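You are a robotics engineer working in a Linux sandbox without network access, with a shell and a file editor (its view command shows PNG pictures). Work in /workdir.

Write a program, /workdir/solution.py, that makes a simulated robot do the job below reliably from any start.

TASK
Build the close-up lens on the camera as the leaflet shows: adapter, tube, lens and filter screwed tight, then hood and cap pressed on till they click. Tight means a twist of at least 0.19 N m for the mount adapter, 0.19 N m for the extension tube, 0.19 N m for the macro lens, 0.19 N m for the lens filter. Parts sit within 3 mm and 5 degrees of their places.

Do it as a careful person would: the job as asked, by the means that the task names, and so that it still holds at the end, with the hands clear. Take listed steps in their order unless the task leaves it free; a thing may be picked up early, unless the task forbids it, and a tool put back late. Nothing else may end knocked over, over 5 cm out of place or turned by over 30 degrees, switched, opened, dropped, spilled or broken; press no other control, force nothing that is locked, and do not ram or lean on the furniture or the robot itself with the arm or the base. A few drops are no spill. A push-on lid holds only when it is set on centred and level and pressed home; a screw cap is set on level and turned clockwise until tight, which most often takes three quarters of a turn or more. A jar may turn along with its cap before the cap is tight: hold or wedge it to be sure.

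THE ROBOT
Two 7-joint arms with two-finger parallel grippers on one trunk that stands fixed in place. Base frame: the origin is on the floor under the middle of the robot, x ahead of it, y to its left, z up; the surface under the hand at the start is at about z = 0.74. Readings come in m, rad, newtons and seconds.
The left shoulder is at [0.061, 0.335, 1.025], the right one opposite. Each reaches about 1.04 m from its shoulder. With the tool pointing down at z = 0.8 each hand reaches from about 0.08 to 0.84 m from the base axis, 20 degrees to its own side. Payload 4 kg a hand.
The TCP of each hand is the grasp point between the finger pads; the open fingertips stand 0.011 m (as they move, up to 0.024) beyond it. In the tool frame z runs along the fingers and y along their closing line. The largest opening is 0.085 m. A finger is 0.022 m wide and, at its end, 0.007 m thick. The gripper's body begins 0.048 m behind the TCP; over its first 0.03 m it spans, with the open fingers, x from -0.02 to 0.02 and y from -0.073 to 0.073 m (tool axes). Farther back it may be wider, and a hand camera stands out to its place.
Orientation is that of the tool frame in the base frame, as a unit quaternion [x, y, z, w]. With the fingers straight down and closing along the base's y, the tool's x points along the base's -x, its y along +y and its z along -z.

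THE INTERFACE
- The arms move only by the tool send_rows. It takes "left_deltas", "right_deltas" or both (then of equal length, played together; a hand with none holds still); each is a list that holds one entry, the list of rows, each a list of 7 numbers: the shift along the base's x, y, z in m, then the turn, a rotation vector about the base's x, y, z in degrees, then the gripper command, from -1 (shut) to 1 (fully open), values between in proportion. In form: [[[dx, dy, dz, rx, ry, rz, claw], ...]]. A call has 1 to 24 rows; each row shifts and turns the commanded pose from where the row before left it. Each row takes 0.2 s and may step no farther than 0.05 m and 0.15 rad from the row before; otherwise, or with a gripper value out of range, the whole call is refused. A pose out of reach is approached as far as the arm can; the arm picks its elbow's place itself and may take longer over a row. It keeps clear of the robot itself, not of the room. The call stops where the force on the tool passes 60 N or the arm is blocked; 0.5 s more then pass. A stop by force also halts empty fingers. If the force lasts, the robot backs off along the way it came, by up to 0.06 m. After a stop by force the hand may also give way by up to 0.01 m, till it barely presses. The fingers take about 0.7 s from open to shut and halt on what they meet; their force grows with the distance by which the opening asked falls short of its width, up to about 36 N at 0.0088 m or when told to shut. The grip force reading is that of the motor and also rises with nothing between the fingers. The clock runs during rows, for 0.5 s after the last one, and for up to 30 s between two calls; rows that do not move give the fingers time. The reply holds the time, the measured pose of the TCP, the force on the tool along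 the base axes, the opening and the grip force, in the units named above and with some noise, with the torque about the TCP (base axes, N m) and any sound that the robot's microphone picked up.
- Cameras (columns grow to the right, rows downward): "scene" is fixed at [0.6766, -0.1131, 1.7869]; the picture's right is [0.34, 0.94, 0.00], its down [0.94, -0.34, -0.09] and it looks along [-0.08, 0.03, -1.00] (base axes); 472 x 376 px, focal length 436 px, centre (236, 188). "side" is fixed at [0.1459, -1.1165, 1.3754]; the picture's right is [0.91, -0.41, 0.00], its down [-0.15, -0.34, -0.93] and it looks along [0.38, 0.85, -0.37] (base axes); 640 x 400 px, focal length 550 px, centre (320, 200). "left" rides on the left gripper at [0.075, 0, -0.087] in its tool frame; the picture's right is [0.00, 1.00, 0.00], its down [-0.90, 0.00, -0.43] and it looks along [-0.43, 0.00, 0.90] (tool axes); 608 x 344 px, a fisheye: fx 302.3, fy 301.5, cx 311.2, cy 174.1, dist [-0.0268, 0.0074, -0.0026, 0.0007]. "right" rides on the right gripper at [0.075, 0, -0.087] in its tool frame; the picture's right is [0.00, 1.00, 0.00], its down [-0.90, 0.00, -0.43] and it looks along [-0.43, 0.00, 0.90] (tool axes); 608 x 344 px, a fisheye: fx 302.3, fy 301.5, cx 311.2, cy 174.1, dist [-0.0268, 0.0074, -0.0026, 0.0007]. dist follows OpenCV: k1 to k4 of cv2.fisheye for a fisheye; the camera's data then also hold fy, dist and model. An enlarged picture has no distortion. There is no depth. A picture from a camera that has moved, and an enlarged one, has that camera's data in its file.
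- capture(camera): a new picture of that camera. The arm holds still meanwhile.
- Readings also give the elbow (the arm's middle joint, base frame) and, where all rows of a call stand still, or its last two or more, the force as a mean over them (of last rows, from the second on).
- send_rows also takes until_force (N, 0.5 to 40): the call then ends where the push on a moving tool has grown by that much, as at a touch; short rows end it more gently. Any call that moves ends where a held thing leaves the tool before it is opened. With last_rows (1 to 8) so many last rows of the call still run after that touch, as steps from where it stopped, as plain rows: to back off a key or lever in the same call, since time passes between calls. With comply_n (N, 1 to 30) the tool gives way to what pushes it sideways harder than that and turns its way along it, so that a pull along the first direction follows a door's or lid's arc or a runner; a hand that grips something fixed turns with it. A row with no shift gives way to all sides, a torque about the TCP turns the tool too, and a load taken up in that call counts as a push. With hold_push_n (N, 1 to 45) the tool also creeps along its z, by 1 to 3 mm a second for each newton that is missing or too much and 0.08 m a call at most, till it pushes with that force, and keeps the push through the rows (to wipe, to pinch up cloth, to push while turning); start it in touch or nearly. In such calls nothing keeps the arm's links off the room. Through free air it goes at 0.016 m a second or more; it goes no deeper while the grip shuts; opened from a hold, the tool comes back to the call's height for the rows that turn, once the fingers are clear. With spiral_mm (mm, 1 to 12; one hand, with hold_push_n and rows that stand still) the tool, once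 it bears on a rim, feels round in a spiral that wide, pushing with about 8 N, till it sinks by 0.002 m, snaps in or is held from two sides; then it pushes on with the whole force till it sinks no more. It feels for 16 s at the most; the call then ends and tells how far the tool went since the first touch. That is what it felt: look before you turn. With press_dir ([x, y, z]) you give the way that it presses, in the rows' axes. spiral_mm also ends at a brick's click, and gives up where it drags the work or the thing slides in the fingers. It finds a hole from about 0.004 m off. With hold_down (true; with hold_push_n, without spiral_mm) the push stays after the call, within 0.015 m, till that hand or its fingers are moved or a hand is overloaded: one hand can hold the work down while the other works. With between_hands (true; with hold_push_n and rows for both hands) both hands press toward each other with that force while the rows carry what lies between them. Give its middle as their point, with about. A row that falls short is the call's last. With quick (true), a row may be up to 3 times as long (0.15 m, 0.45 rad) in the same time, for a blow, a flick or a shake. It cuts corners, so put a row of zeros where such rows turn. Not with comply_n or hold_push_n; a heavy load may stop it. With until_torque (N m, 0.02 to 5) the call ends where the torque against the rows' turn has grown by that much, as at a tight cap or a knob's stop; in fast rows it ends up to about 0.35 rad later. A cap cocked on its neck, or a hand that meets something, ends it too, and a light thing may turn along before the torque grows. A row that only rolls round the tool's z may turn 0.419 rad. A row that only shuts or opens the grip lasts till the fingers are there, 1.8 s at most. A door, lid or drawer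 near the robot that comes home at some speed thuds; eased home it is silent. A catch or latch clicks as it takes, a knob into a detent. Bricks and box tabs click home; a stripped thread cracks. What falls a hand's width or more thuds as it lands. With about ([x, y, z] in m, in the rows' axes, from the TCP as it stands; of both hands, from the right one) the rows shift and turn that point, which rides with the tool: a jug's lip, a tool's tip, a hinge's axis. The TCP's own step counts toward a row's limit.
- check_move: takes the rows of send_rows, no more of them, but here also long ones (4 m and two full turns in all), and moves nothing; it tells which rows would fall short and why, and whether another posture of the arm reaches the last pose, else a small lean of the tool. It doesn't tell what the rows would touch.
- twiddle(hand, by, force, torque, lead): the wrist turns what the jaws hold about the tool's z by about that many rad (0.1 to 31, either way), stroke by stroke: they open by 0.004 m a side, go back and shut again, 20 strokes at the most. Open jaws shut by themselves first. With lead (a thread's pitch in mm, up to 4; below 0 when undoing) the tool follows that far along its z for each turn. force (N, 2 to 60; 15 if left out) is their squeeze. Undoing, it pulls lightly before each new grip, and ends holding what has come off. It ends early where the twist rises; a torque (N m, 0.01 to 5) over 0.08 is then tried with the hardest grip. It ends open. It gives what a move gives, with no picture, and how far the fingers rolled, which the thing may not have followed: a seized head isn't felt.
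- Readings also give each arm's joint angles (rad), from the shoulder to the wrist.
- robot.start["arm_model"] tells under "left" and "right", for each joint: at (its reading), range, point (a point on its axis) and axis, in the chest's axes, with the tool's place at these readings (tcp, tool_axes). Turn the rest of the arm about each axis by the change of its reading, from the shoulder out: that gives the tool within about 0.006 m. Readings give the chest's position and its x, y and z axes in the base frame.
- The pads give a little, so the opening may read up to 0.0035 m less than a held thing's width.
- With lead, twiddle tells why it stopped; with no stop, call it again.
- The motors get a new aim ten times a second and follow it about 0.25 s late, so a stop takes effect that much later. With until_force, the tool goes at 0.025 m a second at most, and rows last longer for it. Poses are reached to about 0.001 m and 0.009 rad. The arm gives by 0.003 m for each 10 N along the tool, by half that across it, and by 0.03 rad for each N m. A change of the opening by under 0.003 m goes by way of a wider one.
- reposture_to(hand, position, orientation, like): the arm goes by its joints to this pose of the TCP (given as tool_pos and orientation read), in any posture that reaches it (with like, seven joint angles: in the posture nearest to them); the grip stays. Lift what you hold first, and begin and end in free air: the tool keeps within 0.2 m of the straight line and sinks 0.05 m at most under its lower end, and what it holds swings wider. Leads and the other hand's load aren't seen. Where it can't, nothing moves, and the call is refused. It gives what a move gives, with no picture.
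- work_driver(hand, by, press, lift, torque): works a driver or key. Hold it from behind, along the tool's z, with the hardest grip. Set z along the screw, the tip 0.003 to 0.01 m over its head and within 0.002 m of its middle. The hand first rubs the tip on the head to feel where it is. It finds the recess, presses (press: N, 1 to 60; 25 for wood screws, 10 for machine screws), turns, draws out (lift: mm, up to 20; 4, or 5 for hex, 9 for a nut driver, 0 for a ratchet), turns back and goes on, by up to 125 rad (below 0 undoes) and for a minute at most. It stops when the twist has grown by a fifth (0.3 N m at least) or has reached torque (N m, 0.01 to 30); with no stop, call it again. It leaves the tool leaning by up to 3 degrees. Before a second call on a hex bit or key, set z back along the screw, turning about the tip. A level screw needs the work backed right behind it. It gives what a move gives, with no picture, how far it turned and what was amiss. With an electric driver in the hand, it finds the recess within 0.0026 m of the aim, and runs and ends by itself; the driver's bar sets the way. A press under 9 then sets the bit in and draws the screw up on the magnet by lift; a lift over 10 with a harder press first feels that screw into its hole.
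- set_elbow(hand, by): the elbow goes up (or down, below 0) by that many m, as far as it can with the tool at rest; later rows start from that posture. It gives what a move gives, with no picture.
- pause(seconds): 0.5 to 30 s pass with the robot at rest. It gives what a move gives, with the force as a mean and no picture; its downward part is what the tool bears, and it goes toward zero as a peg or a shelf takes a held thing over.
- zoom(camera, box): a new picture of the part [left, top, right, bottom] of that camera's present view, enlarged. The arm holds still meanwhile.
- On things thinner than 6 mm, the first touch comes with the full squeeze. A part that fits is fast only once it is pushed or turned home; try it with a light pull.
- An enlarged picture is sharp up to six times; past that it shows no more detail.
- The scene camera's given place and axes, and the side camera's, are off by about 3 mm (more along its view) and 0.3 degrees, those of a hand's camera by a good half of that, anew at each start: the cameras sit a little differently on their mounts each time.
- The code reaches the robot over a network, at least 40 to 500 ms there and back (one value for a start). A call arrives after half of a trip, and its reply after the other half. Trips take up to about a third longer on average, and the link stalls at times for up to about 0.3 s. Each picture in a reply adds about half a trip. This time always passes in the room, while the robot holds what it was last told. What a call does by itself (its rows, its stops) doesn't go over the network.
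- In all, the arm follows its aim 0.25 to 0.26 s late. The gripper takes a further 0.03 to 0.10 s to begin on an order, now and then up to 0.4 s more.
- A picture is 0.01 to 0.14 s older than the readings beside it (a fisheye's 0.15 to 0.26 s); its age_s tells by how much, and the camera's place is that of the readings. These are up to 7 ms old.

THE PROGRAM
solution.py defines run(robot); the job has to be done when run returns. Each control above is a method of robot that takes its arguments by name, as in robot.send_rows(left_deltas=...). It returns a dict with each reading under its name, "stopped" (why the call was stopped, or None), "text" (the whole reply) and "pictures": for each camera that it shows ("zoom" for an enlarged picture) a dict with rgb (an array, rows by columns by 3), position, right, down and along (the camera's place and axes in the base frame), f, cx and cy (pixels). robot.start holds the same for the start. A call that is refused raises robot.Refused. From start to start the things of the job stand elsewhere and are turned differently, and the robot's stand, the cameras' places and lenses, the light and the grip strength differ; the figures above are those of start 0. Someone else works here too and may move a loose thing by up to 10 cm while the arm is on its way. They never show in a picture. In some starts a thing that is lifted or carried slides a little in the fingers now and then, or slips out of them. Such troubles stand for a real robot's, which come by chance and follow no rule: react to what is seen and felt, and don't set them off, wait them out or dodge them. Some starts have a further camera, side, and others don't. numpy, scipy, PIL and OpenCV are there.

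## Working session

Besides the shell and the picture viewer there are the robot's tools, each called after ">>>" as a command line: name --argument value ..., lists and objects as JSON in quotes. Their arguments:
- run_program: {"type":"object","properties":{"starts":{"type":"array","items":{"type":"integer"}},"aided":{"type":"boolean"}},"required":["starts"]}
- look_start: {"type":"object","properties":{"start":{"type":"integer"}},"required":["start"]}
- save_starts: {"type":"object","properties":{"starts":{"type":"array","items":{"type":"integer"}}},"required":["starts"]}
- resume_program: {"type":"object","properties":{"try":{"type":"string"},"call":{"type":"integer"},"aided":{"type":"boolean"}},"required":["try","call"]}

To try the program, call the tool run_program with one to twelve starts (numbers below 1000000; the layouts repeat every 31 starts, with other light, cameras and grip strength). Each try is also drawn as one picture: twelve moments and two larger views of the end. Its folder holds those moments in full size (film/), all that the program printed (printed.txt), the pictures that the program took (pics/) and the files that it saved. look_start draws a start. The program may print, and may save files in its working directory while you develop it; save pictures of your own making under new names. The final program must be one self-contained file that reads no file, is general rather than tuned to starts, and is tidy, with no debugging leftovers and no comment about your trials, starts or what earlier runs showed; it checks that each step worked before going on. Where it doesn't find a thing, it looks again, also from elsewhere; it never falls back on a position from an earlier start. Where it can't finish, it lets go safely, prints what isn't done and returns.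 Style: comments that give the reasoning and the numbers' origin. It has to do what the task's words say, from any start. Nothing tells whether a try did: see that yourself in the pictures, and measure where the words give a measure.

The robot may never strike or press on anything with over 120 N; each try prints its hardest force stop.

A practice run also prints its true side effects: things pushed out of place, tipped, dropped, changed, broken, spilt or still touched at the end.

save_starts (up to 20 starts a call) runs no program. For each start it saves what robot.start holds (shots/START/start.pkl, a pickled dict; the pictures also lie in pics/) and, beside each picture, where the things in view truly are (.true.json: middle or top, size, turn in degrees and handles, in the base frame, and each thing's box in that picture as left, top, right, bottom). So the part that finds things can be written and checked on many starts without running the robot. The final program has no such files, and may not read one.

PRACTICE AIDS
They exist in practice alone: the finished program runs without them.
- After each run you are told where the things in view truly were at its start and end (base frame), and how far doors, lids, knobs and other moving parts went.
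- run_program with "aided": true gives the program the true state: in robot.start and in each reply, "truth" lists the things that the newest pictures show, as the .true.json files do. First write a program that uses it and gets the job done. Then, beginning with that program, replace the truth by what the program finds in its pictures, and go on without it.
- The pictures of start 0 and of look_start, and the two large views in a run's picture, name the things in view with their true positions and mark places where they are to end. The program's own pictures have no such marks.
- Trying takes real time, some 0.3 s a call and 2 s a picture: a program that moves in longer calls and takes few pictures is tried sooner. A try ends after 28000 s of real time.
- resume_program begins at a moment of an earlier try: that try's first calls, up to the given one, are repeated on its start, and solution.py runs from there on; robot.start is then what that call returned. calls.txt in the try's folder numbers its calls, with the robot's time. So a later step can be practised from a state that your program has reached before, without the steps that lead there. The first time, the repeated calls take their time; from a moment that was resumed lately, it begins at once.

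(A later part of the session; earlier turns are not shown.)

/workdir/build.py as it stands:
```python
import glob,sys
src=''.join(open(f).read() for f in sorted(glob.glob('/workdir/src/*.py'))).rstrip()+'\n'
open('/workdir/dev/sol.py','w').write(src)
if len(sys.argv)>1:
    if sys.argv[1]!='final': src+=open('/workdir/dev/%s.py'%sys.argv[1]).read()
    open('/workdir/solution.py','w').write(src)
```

```bash
cd /workdir && cat src/50_hand.py src/60_plan.py
```

```text
# ---------------------------------------------------------------------------------------- hands

FULLY_OPEN = 85 * MM
WRIST, UPPER_ARM, FOREARM = 0.3095, 0.42, 0.314    # from the arm's model; WRIST lies behind the TCP
CAMERA = np.array([0.075, 0, -0.087])              # the hand camera's place and axes in the tool frame
CAMERA_AXES = np.array([[0, 1, 0], [-0.9, 0, -0.43], [-0.43, 0, 0.9]])
HEADROOM = 15 * MM    # kept over everything on the way, since the arm cuts corners


class Link:
    """The robot, with its newest readings and the sounds that it has heard."""

    def __init__(self, robot):
        self.robot, self.readings, self.sounds = robot, dict(robot.start), []

    def call(self, control, **arguments):
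        try:
            reply = getattr(self.robot, control)(**arguments)
        except self.robot.Refused as refusal:
            raise Setback(f"{control} was refused: {refusal}") from None
        self.readings.update(reply)
        self.sounds += [reply["heard"]] if reply.get("heard") else []
        return reply


def leg(start, end, long_way):
    """Positions and rotations, half a row apart, between two tool poses. The tool's z tips straight
    over, while the hand rolls about it the short or the long way round."""
    tip = Rotation.from_matrix(swing(start[1][:, 2], end[1][:, 2]))
    roll = Rotation.from_matrix((tip.as_matrix() @ start[1]).T @ end[1]).as_rotvec()[2]
    roll -= long_way * np.copysign(2 * np.pi, roll)
    rows = int(max(length(end[0] - start[0]) / 0.04, np.hypot(tip.magnitude(), roll) / 0.135)) + 1
    share = np.linspace(0, 1, 2 * rows + 1)[:, None]
    return (start[0] + share * (end[0] - start[0]),
            Rotation.from_rotvec(share * tip.as_rotvec()).as_matrix() @ start[1]
            @ Rotation.from_rotvec(share * roll * UP).as_matrix())


def placed(points, positions, rotations):
    """Points of the tool frame in the base frame, for each of several tool poses."""
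    return positions[..., None, :] + points @ np.swapaxes(rotations, -1, -2)


class Hand:
    """One arm with its gripper and camera. A tool pose is a pair (position, rotation matrix)."""

    def __init__(self, link, name):
        self.link, self.name = link, name
        self.side = 1 if name == "left" else -1
        start = link.robot.start
        joints = start["arm_model"][name]["point"]
        self.shoulder = np.add(start["chest position"], [*joints[0][:2], joints[1][2]])
        self.lens = start["pictures"][name]
        self.easy_posture = list(start[name + "_joint angles"])
        self.parking = np.array([0.35, 0.45 * self.side, 1.08]), frame(-UP, -self.side * LEFT).T
        self.camera_error = np.zeros(3)
        self.aim, self.opening = self.position, FULLY_OPEN    # what arm and fingers were last told
        self.part = self.grip = None    # the part in the hand, and its pose in the tool frame

    def reading(self, name):
        return np.array(self.link.readings[f"{self.name}_{name}"], float)

    @property
    def position(self):
        return self.reading("tool_pos")

    @property
    def rotation(self):
        return Rotation.from_quat(self.reading("orientation")).as_matrix()

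    @property
    def pose(self):
        return self.position, self.rotation

    @property
    def parked(self):
        return length(self.position - self.parking[0]) < 0.03

    def spans(self, part):
        """Whether the fingers stand as wide as this part; the pads give by up to 3.5 mm."""
        return -4 * MM < self.reading("grip_width") - 2 * part.radius < 2.5 * MM

    # Reach

    def posture(self, positions, rotations):
        """With the elbow straight up: the distance from shoulder to wrist, the wrist's bend, and the
        hand's roll away from the last joint's limit, where the camera points back along the forearm."""
        line = positions - WRIST * rotations[..., 2] - self.shoulder
        along, reach = unit(line), np.clip(length(line), 0.2, 0.733)[..., None]
        to_elbow = (UPPER_ARM ** 2 - FOREARM ** 2 + reach ** 2) / (2 * reach)
        rise = np.sqrt(UPPER_ARM ** 2 - to_elbow ** 2)
        back = unit((to_elbow - reach) * along + rise * unit(UP - along * along[..., 2:]))
        roll = np.arctan2((back * rotations[..., 1]).sum(-1), (back * rotations[..., 0]).sum(-1))
        return length(line), angle(-back, rotations[..., 2]), self.side * np.degrees(roll) % 360

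    def strain(self, positions, rotations):
        """A cost for each tool pose: 0 where it is easy, infinite where it is out of reach.

        The arm is straight at 0.734 m and the wrist bends by 117 degrees at most. The elbow really
        stands up to 45 degrees outward, which widens the band of rolls that cannot be reached."""
        reach, bend, roll = self.posture(positions, rotations)
        cost = (np.maximum(np.abs(reach - 0.52) - 0.17, 0) / 0.025 + np.maximum(np.abs(bend - 60) - 35, 0) / 12
                + np.maximum(np.abs(roll - 150) - 100, 0) / 50)
        able = (reach > 0.3) & (reach < 0.722) & (bend > 12) & (bend < 110) & (roll > 10) & (roll < 305)
        return np.where(able, cost, np.inf)

    # Moving

    def row(self, shift=(0, 0, 0), twist=(0, 0, 0)):
        return [*map(float, shift), *map(float, twist), float(2 * self.opening / FULLY_OPEN - 1)]

    def rows(self, poses, step, sweep=0.14):
        """Rows through these tool poses, each at most `step` m and `sweep` rad."""
        rows = []
        for (p0, r0), (p1, r1) in zip([(self.aim, self.rotation)] + poses, poses):
            twist = Rotation.from_matrix(r1 @ r0.T).as_rotvec()
            count = int(np.ceil(max(length(p1 - p0) / step, length(twist) / sweep) - 1e-6))
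            rows += [self.row((p1 - p0) / count, np.degrees(twist) / count) for _ in range(count)]
        return rows

    def send(self, rows, **options):
        """Play rows. Returns whether they ended at a touch that `until_force` asked for."""
        for first in range(0, len(rows), 24):
            part = rows[first:first + 24]
            stopped = self.link.call("send_rows", **{self.name + "_deltas": [part]}, **options)["stopped"]
            # Rows add up from the commanded pose, which each move misses anew by about 0.4 mm.
            # So the reading only corrects the sum gently, unless the robot has changed the aim itself.
            self.aim = self.aim + np.sum(part, 0)[:3]
            astray = stopped or "hold_push_n" in options or length(self.position - self.aim) > 3 * MM
            self.aim = self.aim + (1 if astray else 0.25) * (self.position - self.aim)
            self.check_load()
            if stopped and "as much as was asked" not in stopped:
                raise Setback(stopped)
            if stopped:
                return True
        return False

    def act(self, control, **arguments):
        """Use a control that moves the arm by itself."""
        reply = self.link.call(control, hand=self.name, **arguments)
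        self.aim = self.position
        return reply

    def check_load(self):
        if self.part and self.reading("grip_width") < 2 * self.part.radius - 8 * MM:
            part, self.part = self.part, None
            raise Setback(f"the {part.name} slipped out of the {self.name} hand")

    def follow(self, poses, step=0.045, **options):
        """Move through tool poses, then rest for two rows, as long as a picture may lag."""
        return self.send(self.rows(poses, step) + [self.row()] * 2, **options)

    def creep(self, position, rotation=None):
        """Move straight to a tool pose among things, giving up at a touch."""
        rotation = self.rotation if rotation is None else rotation
        if self.follow([(position, rotation)], 10 * MM, until_force=5):
            raise Bump(f"the {self.name} hand met something")

    def set_opening(self, opening):
        self.opening = min(opening, FULLY_OPEN)
        self.send([self.row()])

    def let_go(self, opening):
        self.part = None
        self.set_opening(opening)

    # Finding a way

    def skin(self):
        if self.part:
            return np.r_[gripper_skin(2 * self.part.radius), self.part.skin(self.grip, 8 * MM)]
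        return gripper_skin(FULLY_OPEN)

    def lifted(self, positions, rotations, heights):
        """The tool poses of a leg that is raised over all in its way, with an upright rise and descent."""
        points = placed(self.skin(), positions, rotations)
        lift = np.maximum(HEADROOM - heights.gap(points, 10 * MM), OVER_LOOSE_PARTS - points[..., 2].min(-1))
        lift = np.lib.stride_tricks.sliding_window_view(np.pad(np.maximum(lift, 0), 1), 3).max(1)
        z = positions[:, 2] + lift
        z = np.minimum(np.maximum.accumulate(z), np.maximum.accumulate(z[::-1])[::-1])
        return [*zip(np.c_[positions[:, :2], z][::2], rotations[::2]), (positions[-1], rotations[-1])]

    def can_follow(self, poses):
        """Ask the robot; it takes 24 long rows, so the middle of a long way is thinned out."""
        if len(poses) > 24:
            poses = [poses[i] for i in np.linspace(0, len(poses) - 5, 20).astype(int)] + poses[-4:]
        rows = self.rows(poses, 1.0, np.pi) or [self.row()]
        return "fall short" not in self.link.call("check_move", **{self.name + "_deltas": [rows]})["text"]

    def way_to(self, goal, heights, onward=()):
        """Tool poses that lead to a goal from where the hand can go `onward`, or None."""
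        def legs(start, end):
            return sorted((leg(start, end, long_way) for long_way in (False, True)),
                          key=lambda poses: np.isinf(self.strain(*poses)).sum() + 0.02 * len(poses[0]))

        midway = np.array([0.45, 0.2 * self.side, 1.0]), self.parking[1]
        direct = [[one] for one in legs(self.pose, goal)]
        for choice in direct + [[first, legs(midway, goal)[0]] for first in legs(self.pose, midway)]:
            way = [pose for one in choice for pose in self.lifted(*one, heights)]
            if self.can_follow(way + list(onward)):
                return way
        return None

    def park(self, heights):
        if self.parked:
            return
        way = self.way_to(self.parking, heights)
        if way:
            self.follow(way)
            return
        # The arm has got into an awkward posture. Its joints can undo that, high over the table.
        self.follow([(np.array([*self.position[:2] - [0.05, 0], 1.05]), self.rotation)])
        self.act("reposture_to", position=self.parking[0].tolist(), like=self.easy_posture,
                 orientation=Rotation.from_matrix(self.parking[1]).as_quat().tolist())

    # Seeing

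    def zoom(self, box):
        """An enlarged picture, corrected for the camera's error and with the fingers masked."""
        shot = self.link.call("zoom", camera=self.name, box=[int(edge) for edge in box])["pictures"]["zoom"]
        picture = Picture(shot, self.rotation @ self.camera_error)
        for block in gripper_blocks(self.reading("grip_width"))[:9]:
            picture.hide(placed(block.reshape(-1, 3), *self.pose))
        return picture

    def look(self, target, radius):
        """A picture of a ball around the target. In a fisheye, pixels go with the angle off the axis."""
        sight = CAMERA_AXES @ ((target - self.position) @ self.rotation - CAMERA)
        focal, size = self.lens["f"], np.array(self.lens["rgb"].shape[1::-1])
        pixel = [self.lens["cx"], self.lens["cy"]] + focal * np.radians(angle(unit(sight), UP)) * unit(sight[:2])
        half = int(np.clip(focal * np.arctan(radius / length(sight)), size[0] / 12, size[1] / 2))
        pixel = np.clip(np.round(pixel), half, size - half)
        return self.zoom([*pixel - half, *pixel + half])


# ------------------------------------------------------------------------------------- planning

HOVER = 65 * MM    # the hand stops this far from a grip, to look and then to creep in
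AROUND = turn(UP, np.arange(0, 360, 10))
STEEPEST = 75      # with the tool tilted further, the elbow would come near the table

# A way for a hand to stand at a part: its tool pose, the fingers' opening and the direction out of there.
Stance = collections.namedtuple("Stance", "cost hand position rotation opening exit")


def cheapest_first(stances):
    return sorted(stances, key=lambda stance: stance.cost)


@functools.lru_cache(maxsize=None)
def grips(part):
    """The ways to hold a part by its flank, as (cost, pose in the tool frame), the firmest first."""
    tip, found = fingertip(2 * part.radius), []
    flank = np.arange(SPIGOT, part.height, 0.5 * MM) - part.height / 2
    leans = np.array([0, 7, 14, 22, 30, 40, 50, 60, 70, 80])
    for lean in np.radians(np.unique(np.r_[leans, 90, 180 - leans, 180 + leans, 270, 360 - leans] % 360)):
        axis = np.array([np.sin(lean), 0, -np.cos(lean)])
        # Some point of the axis lies on the fingertips' edge or, for a grip from the side, behind it.
        spots = [(x, 0) for x in (0, -4, 4, -8, 8)] if abs(axis[2]) > 0.55 else [(0, 0), (0, 7), (0, 14)]
        for (x, depth), along in itertools.product(spots, np.arange(3 * MM, part.height, max(2 * MM, part.height / 9))):
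            grip = Pose(np.array([x * MM, 0, tip - depth * MM]) + (part.height / 2 - along) * axis, axis)
            line = grip.middle + flank[:, None] * axis
            touching = line[(np.abs(line[:, 0]) < 10.5 * MM) & (line[:, 2] < tip)]
            # 42 mm behind the tips the fingers' links stand inward, and the palm is 48 mm behind the TCP.
            if len(touching) >= 8 and line[:, 2].min() > tip - 40 * MM and grip.middle[2] - part.drop(axis) > -44 * MM:
                middle = touching.mean(0)
                found.append((20 / len(touching) + (middle[0] / (7 * MM)) ** 2 + 2 * MM / (tip - touching[:, 2].min())
                              + length(middle - grip.middle) / (40 * MM), grip))
    return sorted(found, key=lambda item: item[0])


def tool_poses(grip, pose):
    """The tool poses, all round the part's axis, that have a part held as `grip` at `pose`."""
    rotations = frame(pose.axis, AHEAD if abs(pose.axis[2]) > 0.99 else UP).T @ AROUND @ frame(grip.axis)
    return pose.middle - rotations @ grip.middle, rotations


def stances(hand, part, grip, pose, heights, limit=np.inf, slide=None):
    """The stances under a cost limit in which a hand can take or leave a part, the cheapest first.
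    With `slide`, the hand must also be free to shift the part that way."""
    positions, rotations = tool_poses(grip, pose)
    tilts = angle(rotations[..., 2], -UP)
    if tilts.min() > min(STEEPEST, 20 * limit):
        return []
    # The way out is as nearly upward as the part between the fingers allows.
    exits = unit(UP - 0.999 * rotations[..., 1] * rotations[..., 2:, 1])
    cost = np.where(tilts < STEEPEST, tilts / 20 + 4 * (1 - exits[:, 2]), np.inf) + np.maximum(
        hand.strain(positions, rotations), hand.strain(positions + HOVER * exits, rotations))

    def price(room):
        return cost + 5 * MM / np.maximum(room, 1e-9) - 0.5

    def narrowed(room, opening, shifts, asked=True):
        room, left = room.copy(), (price(room) < min(limit, 100)) & asked
        if left.any():
            points = placed(gripper_skin(opening), (positions + shifts)[left], rotations[left])
            room[left] = np.minimum(room[left], heights.room(points))
        return room

    shut = narrowed(np.full(len(cost), HeightMap.MARGINS[-1]), 2 * part.radius, 0)
    for share in np.linspace(0, 1, 9)[1:] if slide is not None else []:
        shut = narrowed(shut, 2 * part.radius, share * slide)
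    found = []
    for opening, penalty in ((2 * part.radius + 18 * MM, 0.0), (2 * part.radius + 8 * MM, 1.2)):
        room = narrowed(shut, opening, 0)
        for out in (HOVER / 3, HOVER):
            room = narrowed(room, opening, out * exits, exits[:, 2] < 0.999)
        found += [Stance(total, hand, positions[i], rotations[i], opening, exits[i])
                  for i, total in enumerate(price(room) + penalty) if total < min(limit, 100)]
        shut = shut * (room < shut)    # a narrow opening is only of use where the wide one was hemmed in
    return cheapest_first(found)


def viewpoints(hand, target, seen_at, camera_side, heights):
    """Stances that have the target at `seen_at` in the tool frame and the camera about on the given
    side of the hand. The tool leans outward where it could not reach otherwise."""
    leans = np.repeat(np.arange(0, 50, 7), len(AROUND))
    outward = unit((target - hand.shoulder) * [1, 1, 0])
    rotations = turn(np.cross(outward, UP), leans) @ frame(-UP, camera_side).T @ np.tile(AROUND, (8, 1, 1))
    positions = target - rotations @ seen_at
    points = placed(gripper_skin(FULLY_OPEN), positions, rotations)
    free = (heights.gap(points, 10 * MM) > HEADROOM) & (points[..., 2].min(-1) > OVER_LOOSE_PARTS)
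    sight = target + np.linspace(0.3, 1, 20)[:, None] * (positions + rotations @ CAMERA - target)[:, None]
    cost = (hand.strain(positions, rotations) + leans / 14 + angle(rotations[..., 0], unit(camera_side)) / 20
            + 3 * (heights.gap(sight, 10 * MM) < 0))
    return cheapest_first(Stance(cost[i], hand, positions[i], rotations[i], FULLY_OPEN, 0 * UP)
                          for i in np.flatnonzero(free & np.isfinite(cost)))


def free_spot(site, avoid=()):
    """A place on the table before the board, in easy reach of both hands and away from other parts."""
    front = site.from_board([-0.12, 0])[0]
    spots = np.array([(front - back, y) for back in (0.075, 0.12) for y in np.arange(-0.24, 0.25, 0.04)])
    taken = np.array([(9.0, 9.0), *avoid, *(pose.middle[:2] for pose in site.loose.values())])
    space = np.minimum(length(spots[:, None] - taken).min(1), 0.14)
    return spots[np.argmax(space - 0.1 * np.abs(spots[:, 1]) + 0.1 * spots[:, 0])]


def destinations(site, hand, part, spot):
    """Where a hand may take a part, as (name, pose, cost of the handling that is still to come)."""
    standing = [*spot, TABLE + part.height / 2]
    due = [("stack", site.home(part, THREAD * part.screwed), 0)] if part is site.due else []
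    # A part that is longer than its radius lies still on its side; a flat ring would fall over.
    return due + [("table", Pose(standing), 5), ("other hand", None, 7), ("table", Pose(standing, -UP), 13),
                  ("table", Pose([*spot, TABLE + part.radius], hand.side * LEFT), 9 + 8 * (part.height < part.radius))]


def deliveries(site, hand, part, grip, spot, heights, limit=np.inf):
    """The cheapest thing to do with a part held as `grip`: (cost, name, pose, stances), or None."""
    best = None
    for name, pose, later in destinations(site, hand, part, spot):
        if later >= limit:
            continue
        if pose:
            ways = stances(hand, part, grip, pose, heights, limit - later)
            cost = later + ways[0].cost if ways else np.inf
        else:    # the other hand takes it by the socket, which must point away from this one
            ways, askew = [], angle(grip.axis, UP)
            cost = later + askew / 10 if askew < 25 else np.inf
        if cost < limit:
            best, limit = (cost, name, pose, ways), cost
    return best


def pickups(site, hands, part, pose, heights, spot, failed):
    """Stances to pick a part up, priced with all that has to follow, the cheapest first.
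    Those that are like a stance in which it has `failed` cost more."""
    def doubt(way):
        return 3 * sum(length(way.position - bad.position) < 20 * MM
                       and abs(way.rotation[:, 1] @ bad.rotation[:, 1]) > 0.9 for bad in failed)

    found, limit, slide = [], 40.0, site.way_out(part, pose)
    for (firmness, grip), hand in itertools.product(grips(part), hands):
        ways = cheapest_first(way._replace(cost=firmness + way.cost + doubt(way))
                              for way in stances(hand, part, grip, pose, heights, limit - firmness, slide))
        then = ways and deliveries(site, hand, part, grip, spot, heights, limit - ways[0].cost)
        if then:
            found += [way._replace(cost=way.cost + then[0]) for way in ways[:8]]
            limit = min(limit, ways[0].cost + then[0] + 0.2)
    return cheapest_first(found)
```

```bash
cd /workdir && cat src/20_vision.py src/30_site.py src/40_search.py; python3 build.py wrap; python3 -c "import solution"; rm -f log.txt
```

```text
# ------------------------------------------------------------------------------------- pictures

FAINT = 0.014    # an edge whose brightness changes by this share per pixel counts half


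def outline_weights(points, tangents, eye):
    """Weights (mean 1) under which rims that fall together in a view count once, and all directions
    about alike. Without them any straight edge would pass for a ring seen from its side."""
    rays = unit(points - eye)
    normals = unit(np.cross(rays, tangents))
    distance = length(points - eye).mean()
    parallel = (normals @ normals.T) ** 2
    together = ((np.abs(normals @ rays.T) < 0.8 * MM / distance) & (parallel > 0.8)
                & (rays @ rays.T > np.cos(6 * MM / distance)))
    weights = 1 / together.sum(1)
    weights /= np.square(np.square(parallel)) @ weights + 0.1 * weights.sum()
    return weights / weights.mean()


class Picture:
    """A picture without distortion, and a mask of the pixels that must not be used."""

    def __init__(self, shot, correction=0.0):
        self.rgb = np.asarray(shot["rgb"], np.float32)
        self.smooth = cv2.GaussianBlur(self.rgb, (0, 0), 0.9)
        self.eye = np.array(shot["position"], float) + correction
        lens = np.array([[shot["f"], 0, shot["cx"]], [0, shot["f"], shot["cy"]], [0, 0, 1]])
        self.matrix = lens @ np.array([shot["right"], shot["down"], shot["along"]], float)
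        self.usable = np.zeros(self.rgb.shape[:2], np.uint8)
        self.usable[3:-3, 3:-3] = 1

    def project(self, points):
        q = (points - self.eye) @ self.matrix.T
        return q[..., :2] / np.maximum(q[..., 2:], 1e-3)

    def shows(self, point):
        pixel = self.project(point)
        return (pixel > 0).all() and (pixel < self.usable.shape[::-1]).all()

    def on_level(self, pixels, z):
        """The points at height z that show at these pixels."""
        rays = np.c_[pixels, np.ones(len(pixels))] @ np.linalg.inv(self.matrix).T
        return self.eye + rays * (z - self.eye[2]) / rays[:, 2:]

    def hide(self, points):
        """Mask what a convex thing with these points covers."""
        hull = cv2.convexHull(self.project(points).astype(np.int32))
        cv2.fillConvexPoly(self.usable, hull, 0)
        cv2.polylines(self.usable, [hull], True, 0, 7)

    @staticmethod
    def sample(image, pixels):
        values = cv2.remap(image, pixels.reshape(len(pixels), -1, 2).astype(np.float32), None, cv2.INTER_LINEAR)
        return values.reshape(pixels.shape[:-1] + image.shape[2:])

    def crossings(self, points, tangents, reach):
        """Look for edges on a line across each usable point of a model's outline.

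        Returns the points, the directions in space in which a shift shows, and for the eight best
        edges on each line the shift (m) that would bring the point there and a strength (0 to 1)."""
        pixels = self.project(points)
        keep = self.sample(self.usable, pixels[:, None])[:, 0] > 0
        keep &= np.abs((unit(points - self.eye) * tangents).sum(1)) < 0.95
        if keep.sum() < 8:
            return None
        weights = outline_weights(points, tangents, self.eye)[keep]
        points, tangents, pixels = points[keep], tangents[keep], pixels[keep]
        normals = unit(np.cross(points - self.eye, tangents))
        along = unit(self.project(points + 0.1 * MM * tangents) - pixels)
        across = np.c_[-along[:, 1], along[:, 0]]
        scale = ((self.project(points + 0.1 * MM * normals) - pixels) * across).sum(1) / (0.1 * MM)
        typical = np.median(np.abs(scale))
        steps = np.arange(-int(reach * typical) - 6, int(reach * typical) + 7)
        width = max(1.0, 0.35 * MM * typical)
        strip = self.sample(self.smooth, pixels[:, None, None] + steps[:, None, None] * across[:, None, None]
                            + width * np.arange(-2, 3)[:, None] * along[:, None, None])
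        line = strip.mean(2)
        change = length(line[:, 2:] - line[:, :-2]) / 2
        # An edge that runs askew also changes along the outline; that share does not count.
        askew = length(strip[:, 1:-1, 3:].mean(2) - strip[:, 1:-1, :2].mean(2)) / (3 * width)
        contrast = (np.maximum(change - askew, 0) / np.sqrt(3) / (line[:, 1:-1].mean(2) + 40))[:, 1:-1]
        before, here, after = change[:, :-2], change[:, 1:-1], change[:, 2:]
        strength = ((here > before) & (here >= after)) * contrast ** 2 / (contrast ** 2 + FAINT ** 2)
        peak = steps[2:-2] + 0.5 * (before - after) / np.minimum(before - 2 * here + after, -1e-6)
        best = np.argsort(-strength, 1)[:, :8]
        return (points, normals, weights, np.take_along_axis(peak, best, 1) / scale[:, None],
                np.take_along_axis(strength, best, 1) * weights[:, None])


def fit(part, guess, pictures, shift=3 * MM, tilt=6.0, blur=0.3 * MM, count=48):
    """Fit a part's rims to the pictures' edges, near a guess that is good to about shift and tilt.

    Returns the pose and its quality: the share of the outline that lies within blur of an edge."""
    spread = np.r_[np.broadcast_to(shift, 3), np.radians([tilt, tilt])]
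    sides = frame(guess.axis)[:2]
    state, pose, quality = np.zeros(5), guess, 0.0
    pictures = [picture for picture in pictures if picture.shows(guess.middle)]
    for wide in (1.0, 0.35):
        reach = wide * (2 * spread[:3].max() + spread[3] * part.radius) + 3 * blur
        found = [picture.crossings(*part.edges(pose, picture.eye, count), reach) for picture in pictures]
        if not any(found):
            return guess, 0.0
        points, normals, weights, shifts, strengths = map(np.concatenate, zip(*filter(None, found)))
        lever = np.c_[normals, np.cross(points - pose.middle, normals) @ sides.T]
        rows = np.arange(len(points))

        # Rims lie close together, so plain descent can lock on the wrong one. A population of
        # poses is narrowed down first, on ever sharper tables of the edges along each line.
        best, scatter = np.zeros((1, 5)), np.diag((wide * spread) ** 2)
        for soft in np.geomspace(max(reach / 8, blur), max(reach / 24, blur), 3):
            grid = np.arange(-reach, reach, soft / 2)
            table = (strengths[:, None] * np.exp(-0.5 * ((grid[:, None] - shifts[:, None]) / soft) ** 2)).max(2)
            table -= 0.5 * table.mean(1, keepdims=True)
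            table[:, [0, -1]] = 0
            for _ in range(3):
                noise = RANDOM.standard_normal((300, 5)) @ np.linalg.cholesky(scatter).T
                tried = np.r_[best, best[RANDOM.integers(len(best), size=300)] + noise]
                at = np.clip((tried @ lever.T + reach) / (soft / 2) + 0.5, 0, len(grid) - 1).astype(int)
                score = table[rows, at].mean(1) - 0.01 * (((state + tried) / spread) ** 2).sum(1)
                best = tried[np.argsort(-score)[:20]]
                scatter = 0.6 * np.cov(best.T) + np.diag((0.04 * wide * spread) ** 2)

        # Least squares on the nearest edges then gives the last tenths of a millimetre.
        step = best[0]
        for _ in range(6):
            errors = shifts - (lever @ step)[:, None]
            match = strengths * np.exp(-0.5 * (errors / blur) ** 2)
            weight = match.max(1) / blur ** 2 / len(points)
            pull = lever.T @ (weight * errors[rows, match.argmax(1)]) - 0.002 * (state + step) / spread ** 2
            step = step + np.linalg.solve((lever.T * weight) @ lever + np.diag(0.002 / spread ** 2), pull)
        state = state + step
        pose = Pose(guess.middle + state[:3], Rotation.from_rotvec(state[3:] @ sides).apply(guess.axis))
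        quality = match.max(1).sum() / max(weights.sum(), 2.5 * count)
    return pose, quality


def best_fit(part, guesses, *arguments, **options):
    """The best (pose, quality) that `fit` reaches from any of several guesses."""
    return max((fit(part, guess, *arguments, **options) for guess in guesses), key=lambda result: result[1])


# ------------------------------------------------------------------------------------ workplace

TABLE = 0.74                  # from the task
BOARD = TABLE + 11 * MM       # this and the sizes below were measured in pictures from two sides
MOUNT_TOP = BOARD + 45 * MM
MOUNT_ON_BOARD = np.array([-4 * MM, 0.0])
OVER_LOOSE_PARTS = BOARD + 75 * MM    # clears a standing lens, wherever someone may have put it

# What stands fast on the board, in mm from its middle: x from, x to, y from, y to, height over the table.
BOARD_BLOCKS = [(-120, 120, -300, 300, 11),    # the board
                (-54, 54, -62, 86, 22),        # the camera's cradle
                (-35, 41, -50, 75, 51),        # its body
                (41, 55, -38, 68, 47),         # its prism and dials
                (-35, 28, 55, 75, 60)]         # its grip
HANDLES = [(-45, 45, -291.5, -284.5, 42), (-45, 45, 284.5, 291.5, 42)]
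RESTING_LEVELS = TABLE + MM * np.array([0, 11, 51])    # table, board, camera
LEAFLET_FOOT, LEAFLET_SLOPE = 180 * MM, 1.4    # it leans back from behind the board
SIDE_CLUTTER, CLUTTER_HEIGHT = 430 * MM, 120 * MM    # other things lie beyond the board's ends


class HeightMap:
    """The height of whatever stands on the table, on a grid of 1 mm."""

    CORNER, SHAPE = np.array([0.15, -0.8]), (950, 1600)
    MARGINS = np.array([1, 2.5, 5, 10]) * MM

    def __init__(self, heights):
        self.heights, self.widened = heights, {}

    @classmethod
    def cells(cls, points):
        return tuple(np.clip((points[..., i] - cls.CORNER[i]) / MM + 0.5, 0, cls.SHAPE[i] - 1).astype(int)
                     for i in (0, 1))

    def gaps(self, points, margins):
        """For each margin, the least height of the points (last axis but one) over all that is within it."""
        index = np.ravel_multi_index(self.cells(points), self.SHAPE)
        for margin in set(margins) - set(self.widened):
            disc = cv2.getStructuringElement(cv2.MORPH_ELLIPSE, (2 * int(margin / MM + 0.5) + 1,) * 2)
            self.widened[margin] = cv2.dilate(self.heights, disc)
        return [(points[..., 2] - self.widened[margin].take(index)).min(-1) for margin in margins]

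    def gap(self, points, margin):
        return self.gaps(points, [margin])[0]

    def room(self, points):
        """The widest margin that the points keep; downward, 1 mm and a third of it will do."""
        return np.max([margin * (gap > MM + margin / 3)
                       for margin, gap in zip(self.MARGINS, self.gaps(points, self.MARGINS))], 0)


class Site:
    """What is known of the workplace: the board, the parts fastened so far and the loose ones."""

    def __init__(self, middle, heading):
        self.place_board(middle, heading)
        self.built = []
        self.loose = {}
        self.due = None    # the part that is to go on the stack next

    def place_board(self, middle, heading):
        self.axes = turn(UP, heading)[:2, :2]
        self.centre = middle + self.axes @ MOUNT_ON_BOARD    # the axis of the mount and of the stack

    def on_board(self, xy):
        return (xy - self.centre) @ self.axes + MOUNT_ON_BOARD

    def from_board(self, xy):
        return (np.asarray(xy) - MOUNT_ON_BOARD) @ self.axes.T + self.centre

    def home(self, part, raised=0.0):
        """The pose of the mount, or of a part once it is fastened."""
        stack = PARTS[:PARTS.index(part) + 1] if part in PARTS else []
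        top = MOUNT_TOP + sum(p.height - SPIGOT for p in stack)
        return Pose([*self.centre, top - part.height / 2 + raised])

    @property
    def top_part(self):
        return self.built[-1] if self.built else MOUNT

    def handle_rods(self):
        """The corners of the bar and the two posts of each handle."""
        for x0, x1, y0, y1, top in HANDLES:
            for xs, zs in (((x0, x1), (top - 7, top)), ((x0, x0 + 7), (11, top)), ((x1 - 7, x1), (11, top))):
                corners = MM * np.array(list(itertools.product(xs, (y0, y1), zs)))
                yield np.c_[self.from_board(corners[:, :2]), TABLE + corners[:, 2]]

    def way_out(self, part, pose):
        """The level shift that takes a part out from under a handle, or None if it can be lifted."""
        x, y = self.on_board(part.skin(pose)[:, :2]).T / MM
        for x0, x1, y0, y1, top in HANDLES:
            if pose.middle[2] < TABLE + (top - 7) * MM and ((x > x0) & (x < x1) & (y > y0 - 2) & (y < y1 + 2)).any():
                shift = min(y1 + 8 - y.min(), y0 - 8 - y.max(), key=abs)
                return np.r_[self.axes @ [0, shift * MM], 0]
        return None

    def threaded_on_handle(self, pose):
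        """Whether a ring that lies like this has one of the handles' posts through its bore."""
        return any(length(rod.mean(0) - pose.middle) < 17 * MM for rod in self.handle_rods() if rod[:, 2].min() < BOARD + MM)

    def height_map(self, without=(), stack=None, certain=False):
        """The heights of everything but the parts in `without`, with the stack built up to `stack`.

        With `certain`, only what no part can be inside of: no handles, no guesses about the surroundings."""
        x = HeightMap.CORNER[0] + MM * np.arange(HeightMap.SHAPE[0])[:, None]
        y = HeightMap.CORNER[1] + MM * np.arange(HeightMap.SHAPE[1])
        middle = self.from_board([0, 0])
        surroundings = np.maximum(np.clip((x - middle[0] - LEAFLET_FOOT) * LEAFLET_SLOPE, 0, 0.27),
                                  (np.abs(y - middle[1]) > SIDE_CLUTTER) * CLUTTER_HEIGHT)
        heights = (TABLE + surroundings * (not certain)).astype(np.float32)
        for x0, x1, y0, y1, height in BOARD_BLOCKS + ([] if certain else HANDLES):
            corners = self.from_board(MM * np.array([(x0, y0), (x1, y0), (x1, y1), (x0, y1)]))
            cv2.fillConvexPoly(heights, np.column_stack(HeightMap.cells(corners)[::-1]).astype(np.int32),
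                               TABLE + height * MM)
        stack = stack or self.top_part
        things = [(p, self.home(p)) for p in ([MOUNT] + PARTS)[:([MOUNT] + PARTS).index(stack) + 1]]
        for part, pose in things + [item for item in self.loose.items() if item[0] not in without]:
            skin = part.skin(pose, 0.7 * MM)
            np.maximum.at(heights, HeightMap.cells(skin), skin[:, 2])
        return HeightMap(heights)


def find_board(picture):
    """The middle and heading of the board, the one big green thing, or None."""
    white = np.percentile(picture.smooth.reshape(-1, 3), 85, axis=0)
    colour = picture.smooth / white + 0.03
    green = (colour[..., 1] > 1.08 * colour[..., 0]) & (colour[..., 1] > 0.98 * colour[..., 2])
    green = cv2.morphologyEx(green.astype(np.uint8), cv2.MORPH_OPEN, np.ones((5, 5), np.uint8))
    outlines, _ = cv2.findContours(green, cv2.RETR_EXTERNAL, cv2.CHAIN_APPROX_NONE)
    for outline in outlines:
        points = picture.on_level(outline[:, 0], BOARD)[:, :2]
        middle, sides, heading = cv2.minAreaRect(points.astype(np.float32))
        if np.abs(np.sort(sides) - [0.24, 0.6]).max() < 0.03:
            return np.array(middle), (heading + 90 * (sides[0] > sides[1]) + 90) % 180 - 90
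    return None


# --------------------------------------------------------------------------------------- search

def search_axes():
    """Directions for a part's axis, about 12 degrees apart, with upright and lying among them."""
    axes = []
    for tilt in np.radians(np.linspace(0, 180, 15)):
        around = np.linspace(0, 2 * np.pi, max(1, 4 * round(8 * np.sin(tilt))), endpoint=False)
        axes += [(np.sin(tilt) * np.cos(a), np.sin(tilt) * np.sin(a), np.cos(tilt)) for a in around]
    return np.array(axes)


class PlanView:
    """A picture's edges, seen from straight above on a grid of 2 mm and sorted by direction."""

    LEVEL, STEP, TILE, BORDER = BOARD + 15 * MM, 2 * MM, 24, 70

    def __init__(self, picture, corner, shape):
        self.eye = picture.eye
        self.corner = corner - self.BORDER * self.STEP
        size = tuple(2 * (n + 2 * self.BORDER) for n in shape[::-1])
        warp = picture.matrix @ np.c_[[0, MM, 0], [MM, 0, 0], [*self.corner, self.LEVEL] - self.eye]
        rgb, usable = (cv2.warpPerspective(image, warp, size, flags=cv2.INTER_LINEAR | cv2.WARP_INVERSE_MAP)
                       for image in (picture.smooth, picture.usable))
        usable = cv2.erode(usable, np.ones((5, 5), np.uint8))
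        self.usable = cv2.blur(usable[::2, ::2].astype(np.float32), (25, 25))

        dx, dy = (cv2.Sobel(rgb, cv2.CV_32F, *order, scale=1 / 8) for order in ((0, 1), (1, 0)))
        xx, yy, xy = (cv2.transform(a * b, np.ones((1, 3)) / 3) for a, b in ((dx, dx), (dy, dy), (dx, dy)))
        change, normal = np.sqrt(xx + yy), 0.5 * np.arctan2(2 * xy, xx - yy)
        row, column = np.indices(change.shape, np.float32)
        crest = usable > 0
        for side in (-1, 1):
            crest &= change >= cv2.remap(change, column + side * np.sin(normal), row + side * np.cos(normal),
                                         cv2.INTER_LINEAR)
        contrast = change / (cv2.transform(rgb, np.ones((1, 3)) / 3) + 40)
        strength = crest * contrast ** 2 / (contrast ** 2 + FAINT ** 2)
        edges = []
        for direction in np.arange(8, dtype=np.float32) * np.pi / 8:
            near = cv2.dilate(strength * np.maximum(np.cos(2 * (normal - direction)), 0) ** 2, np.ones((3, 3)))
            edges.append(cv2.GaussianBlur(near, (0, 0), 0.8)[::2, ::2])
        edges = np.array(edges)
        clutter = np.array([cv2.blur(e, (7, 7)) for e in edges])

        # Colours are judged against the white table. The board has red/green = 0.86 and
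        # green/blue = 1.04; the cap reaches red/green = 2.4 and the filter green/blue = 1.7.
        white = np.percentile(picture.smooth[picture.usable > 0][::7], 85, axis=0)
        r, g, b = np.moveaxis(rgb[::2, ::2] / white + 0.03, 2, 0)
        red, gold = (r > 1.45 * g) & (g < 1.3 * b), (g > 1.25 * b) & (r > 1.3 * b)
        masks = {"red": red, "gold": gold, "black": (r + g + b < 1.3) & ~red & ~gold,
                 "silver": (r + g + b > 0.9) & (edges.max(0) > 0.25) & ~red & ~gold}
        self.windows, self.coloured = {}, {}
        for colour, mask in masks.items():
            mask = mask.astype(np.float32) * usable[::2, ::2]
            self.coloured[colour] = cv2.blur(mask, (31, 31))
            weighted = edges * (0.4 + 0.6 * cv2.dilate(mask, np.ones((3, 3)))) - 0.5 * clutter
            self.windows[colour] = np.lib.stride_tricks.sliding_window_view(
                (100 * weighted).astype(np.int8), (self.TILE, self.TILE), (1, 2))

    def flatten(self, points):
        """Where on the grid these points show."""
        along = (self.LEVEL - self.eye[2]) / (points[..., 2:] - self.eye[2])
        return (self.eye[:2] + (points[..., :2] - self.eye[:2]) * along - self.corner) / self.STEP

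    def tile(self, layer, middle):
        """The piece of a layer that lies behind the tile around this point."""
        row, column = np.clip(np.round(self.flatten(middle)).astype(int) - self.TILE // 2,
                              0, np.subtract(layer.shape, self.TILE))
        return layer[row:row + self.TILE, column:column + self.TILE]

    def match(self, colour, outlines, middles, axes):
        """How well each axis (first index) fits the edges at each place of the tile around middles."""
        towards = unit(self.eye - middles)
        strokes = outlines[np.round(angle(axes, towards) / 5).astype(int)].reshape(len(axes), -1, 3)
        ends = self.flatten(middles[:, None] + strokes @ frame(axes, towards))
        at, run = ends[:, 0::2], ends[:, 1::2] - ends[:, 0::2]
        direction = np.round(np.arctan2(run[..., 0], -run[..., 1]) * 8 / np.pi).astype(int) % 8
        windows = self.windows[colour]
        at = np.clip(np.round(at).astype(int) - self.TILE // 2, 0, np.subtract(windows.shape[1:3], 1))
        return windows[direction, at[..., 0], at[..., 1]].sum(1, dtype=np.int16) / np.float32(100 * at.shape[1])


def search_outlines(part, count=56):
    """For every 5 degrees between axis and line of sight: short strokes along what shows of a part."""
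    outlines = []
    for view in np.radians(np.arange(0, 181, 5)):
        sight = np.array([np.sin(view), 0, np.cos(view)])
        points, tangents = part.edges(Pose([0, 0, 0]), 0.45 * sight)
        share = np.cumsum(outline_weights(points, tangents, 0.45 * sight))
        chosen = np.searchsorted(share, (np.arange(count) + 0.5) / count * share[-1])
        outlines.append(np.stack([points[chosen], points[chosen] + MM * tangents[chosen]], 1))
    return np.array(outlines)


def guesses(ground, part, views, low, tiles, levels):
    """Rough poses of a part, the best first.

    Its outline, in every attitude and resting on each level that is near, is slid over all views
    at once. A flat picture of a part, as on the leaflet, cannot fit more than one of them."""
    axes, outlines = search_axes(), search_outlines(part)
    drops, found = part.drop(axes), []
    for tile in itertools.product(*map(range, tiles)):
        xy = low + (np.array(tile) + 0.5) * PlanView.TILE * PlanView.STEP
        row, column = HeightMap.cells(xy)
        near = ground.heights[max(row - 50, 0):row + 50, max(column - 50, 0):column + 50]
        for level in [*levels, *(z for z in RESTING_LEVELS if (np.abs(near - z) < 0.1 * MM).sum() > 200)]:
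            typical = np.array([*xy, level + 20 * MM])
            seeing = [view for view in views if view.tile(view.usable, typical).max() > 0.6]
            if not any(view.tile(view.coloured[part.colour], typical).max() > 0.07 for view in seeing):
                continue
            weight = 0.4 + sum(view.tile(view.usable, typical) for view in seeing)
            middles = np.c_[np.tile(xy, (len(axes), 1)), level + drops]
            # A quarter of the outline is enough to sort out most attitudes.
            rough = sum(view.match(part.colour, outlines[:, ::4], middles, axes) for view in seeing) / weight
            order = np.argsort(-rough.max((1, 2)))
            for sense in (1, -1):    # a ring looks much the same either way up, so both are kept
                few = order[sense * axes[order, 2] > -0.01][:16]
                score = sum(view.match(part.colour, outlines, middles[few], axes[few]) for view in seeing) / weight
                k, *at = np.unravel_index(score.argmax(), score.shape)
                shift = (np.array(at) - PlanView.TILE // 2) * PlanView.STEP
                found.append((score.max(), Pose(middles[few[k]] + [*shift, 0], axes[few[k]])))
    found.sort(key=lambda guess: -guess[0])
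    return [pose for score, pose in found if score > 0.45 * found[0][0]]


def overlap(part, pose, other, other_pose):
    """Whether two parts would reach more than 5 mm into each other."""
    points = part.skin(pose) - other_pose.middle
    along = points @ other_pose.axis
    inside = np.minimum(other.radius - np.sqrt(np.maximum(length(points) ** 2 - along ** 2, 0)),
                        other.height / 2 - np.abs(along))
    return inside.max() > 5 * MM or length(pose.middle - other_pose.middle) < 12 * MM


def settle(part, starts, pictures, blur):
    """The best (pose, quality) from some starts at one place, and from the poses that look like it."""
    def best_from(poses):
        return best_fit(part, poses, pictures, 4 * MM, 9.0, blur, count=32)

    pose, quality = best_from(starts)
    if quality < 0.25:
        return pose, quality
    likes = [pose, Pose(pose.middle + SPIGOT * pose.axis, -pose.axis)]
    if abs(pose.axis[2]) > 0.8:
        level = RESTING_LEVELS[np.abs(RESTING_LEVELS + part.height / 2 - pose.middle[2]).argmin()]
        likes += [Pose([*pose.middle[:2], level + part.height / 2], sense * UP) for sense in (1, -1)]
    return max((pose, quality), best_from(likes), key=lambda r: r[1])


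def search(site, parts, pictures, low, high, blur, levels=(), ruled_out=()):
    """Find parts between the corners low and high. Returns {part: (pose, quality)} of those found."""
    for picture in pictures:
        for rod in site.handle_rods():
            picture.hide(rod)
    tiles = np.ceil((high - low) / (PlanView.TILE * PlanView.STEP)).astype(int)
    views = [PlanView(picture, low, tiles * PlanView.TILE) for picture in pictures]
    fixed = site.height_map(without=PARTS, certain=True)
    found = {}
    # The easy colours go first, and what they take is not offered to the others again.
    for colour in ("red", "gold", "black", "silver"):
        choices = []
        for part in (part for part in parts if part.colour == colour):
            places = []
            for guess in guesses(fixed, part, views, low, tiles, levels):
                if (fixed.gap(part.skin(guess), 0) < -12 * MM
                        or any(overlap(part, guess, other, pose) for other, (pose, _) in found.items())
                        or any(other is part and length(guess.middle - at) < 15 * MM for other, at in ruled_out)):
                    continue
                same = [place for place in places if length(guess.middle - place[0].middle) < 20 * MM]
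                if same:
                    same[0].append(guess)
                elif len(places) < 4:
                    places.append([guess])
            results = [settle(part, place[:4], pictures, blur) for place in places]
            choices.append([(part, None, 0.0)] + [(part, pose, quality) for pose, quality in results
                                                  if quality > 0.3 and fixed.gap(part.skin(pose), 0) > -8 * MM])
        for choice in sorted(itertools.product(*choices), key=lambda choice: -sum(c[2] for c in choice)):
            placed = [(part, pose) for part, pose, _ in choice if pose]
            if not any(overlap(*a, *b) for a, b in itertools.combinations(placed, 2)):
                found.update((part, (pose, quality)) for part, pose, quality in choice if pose)
                break
    return found
```

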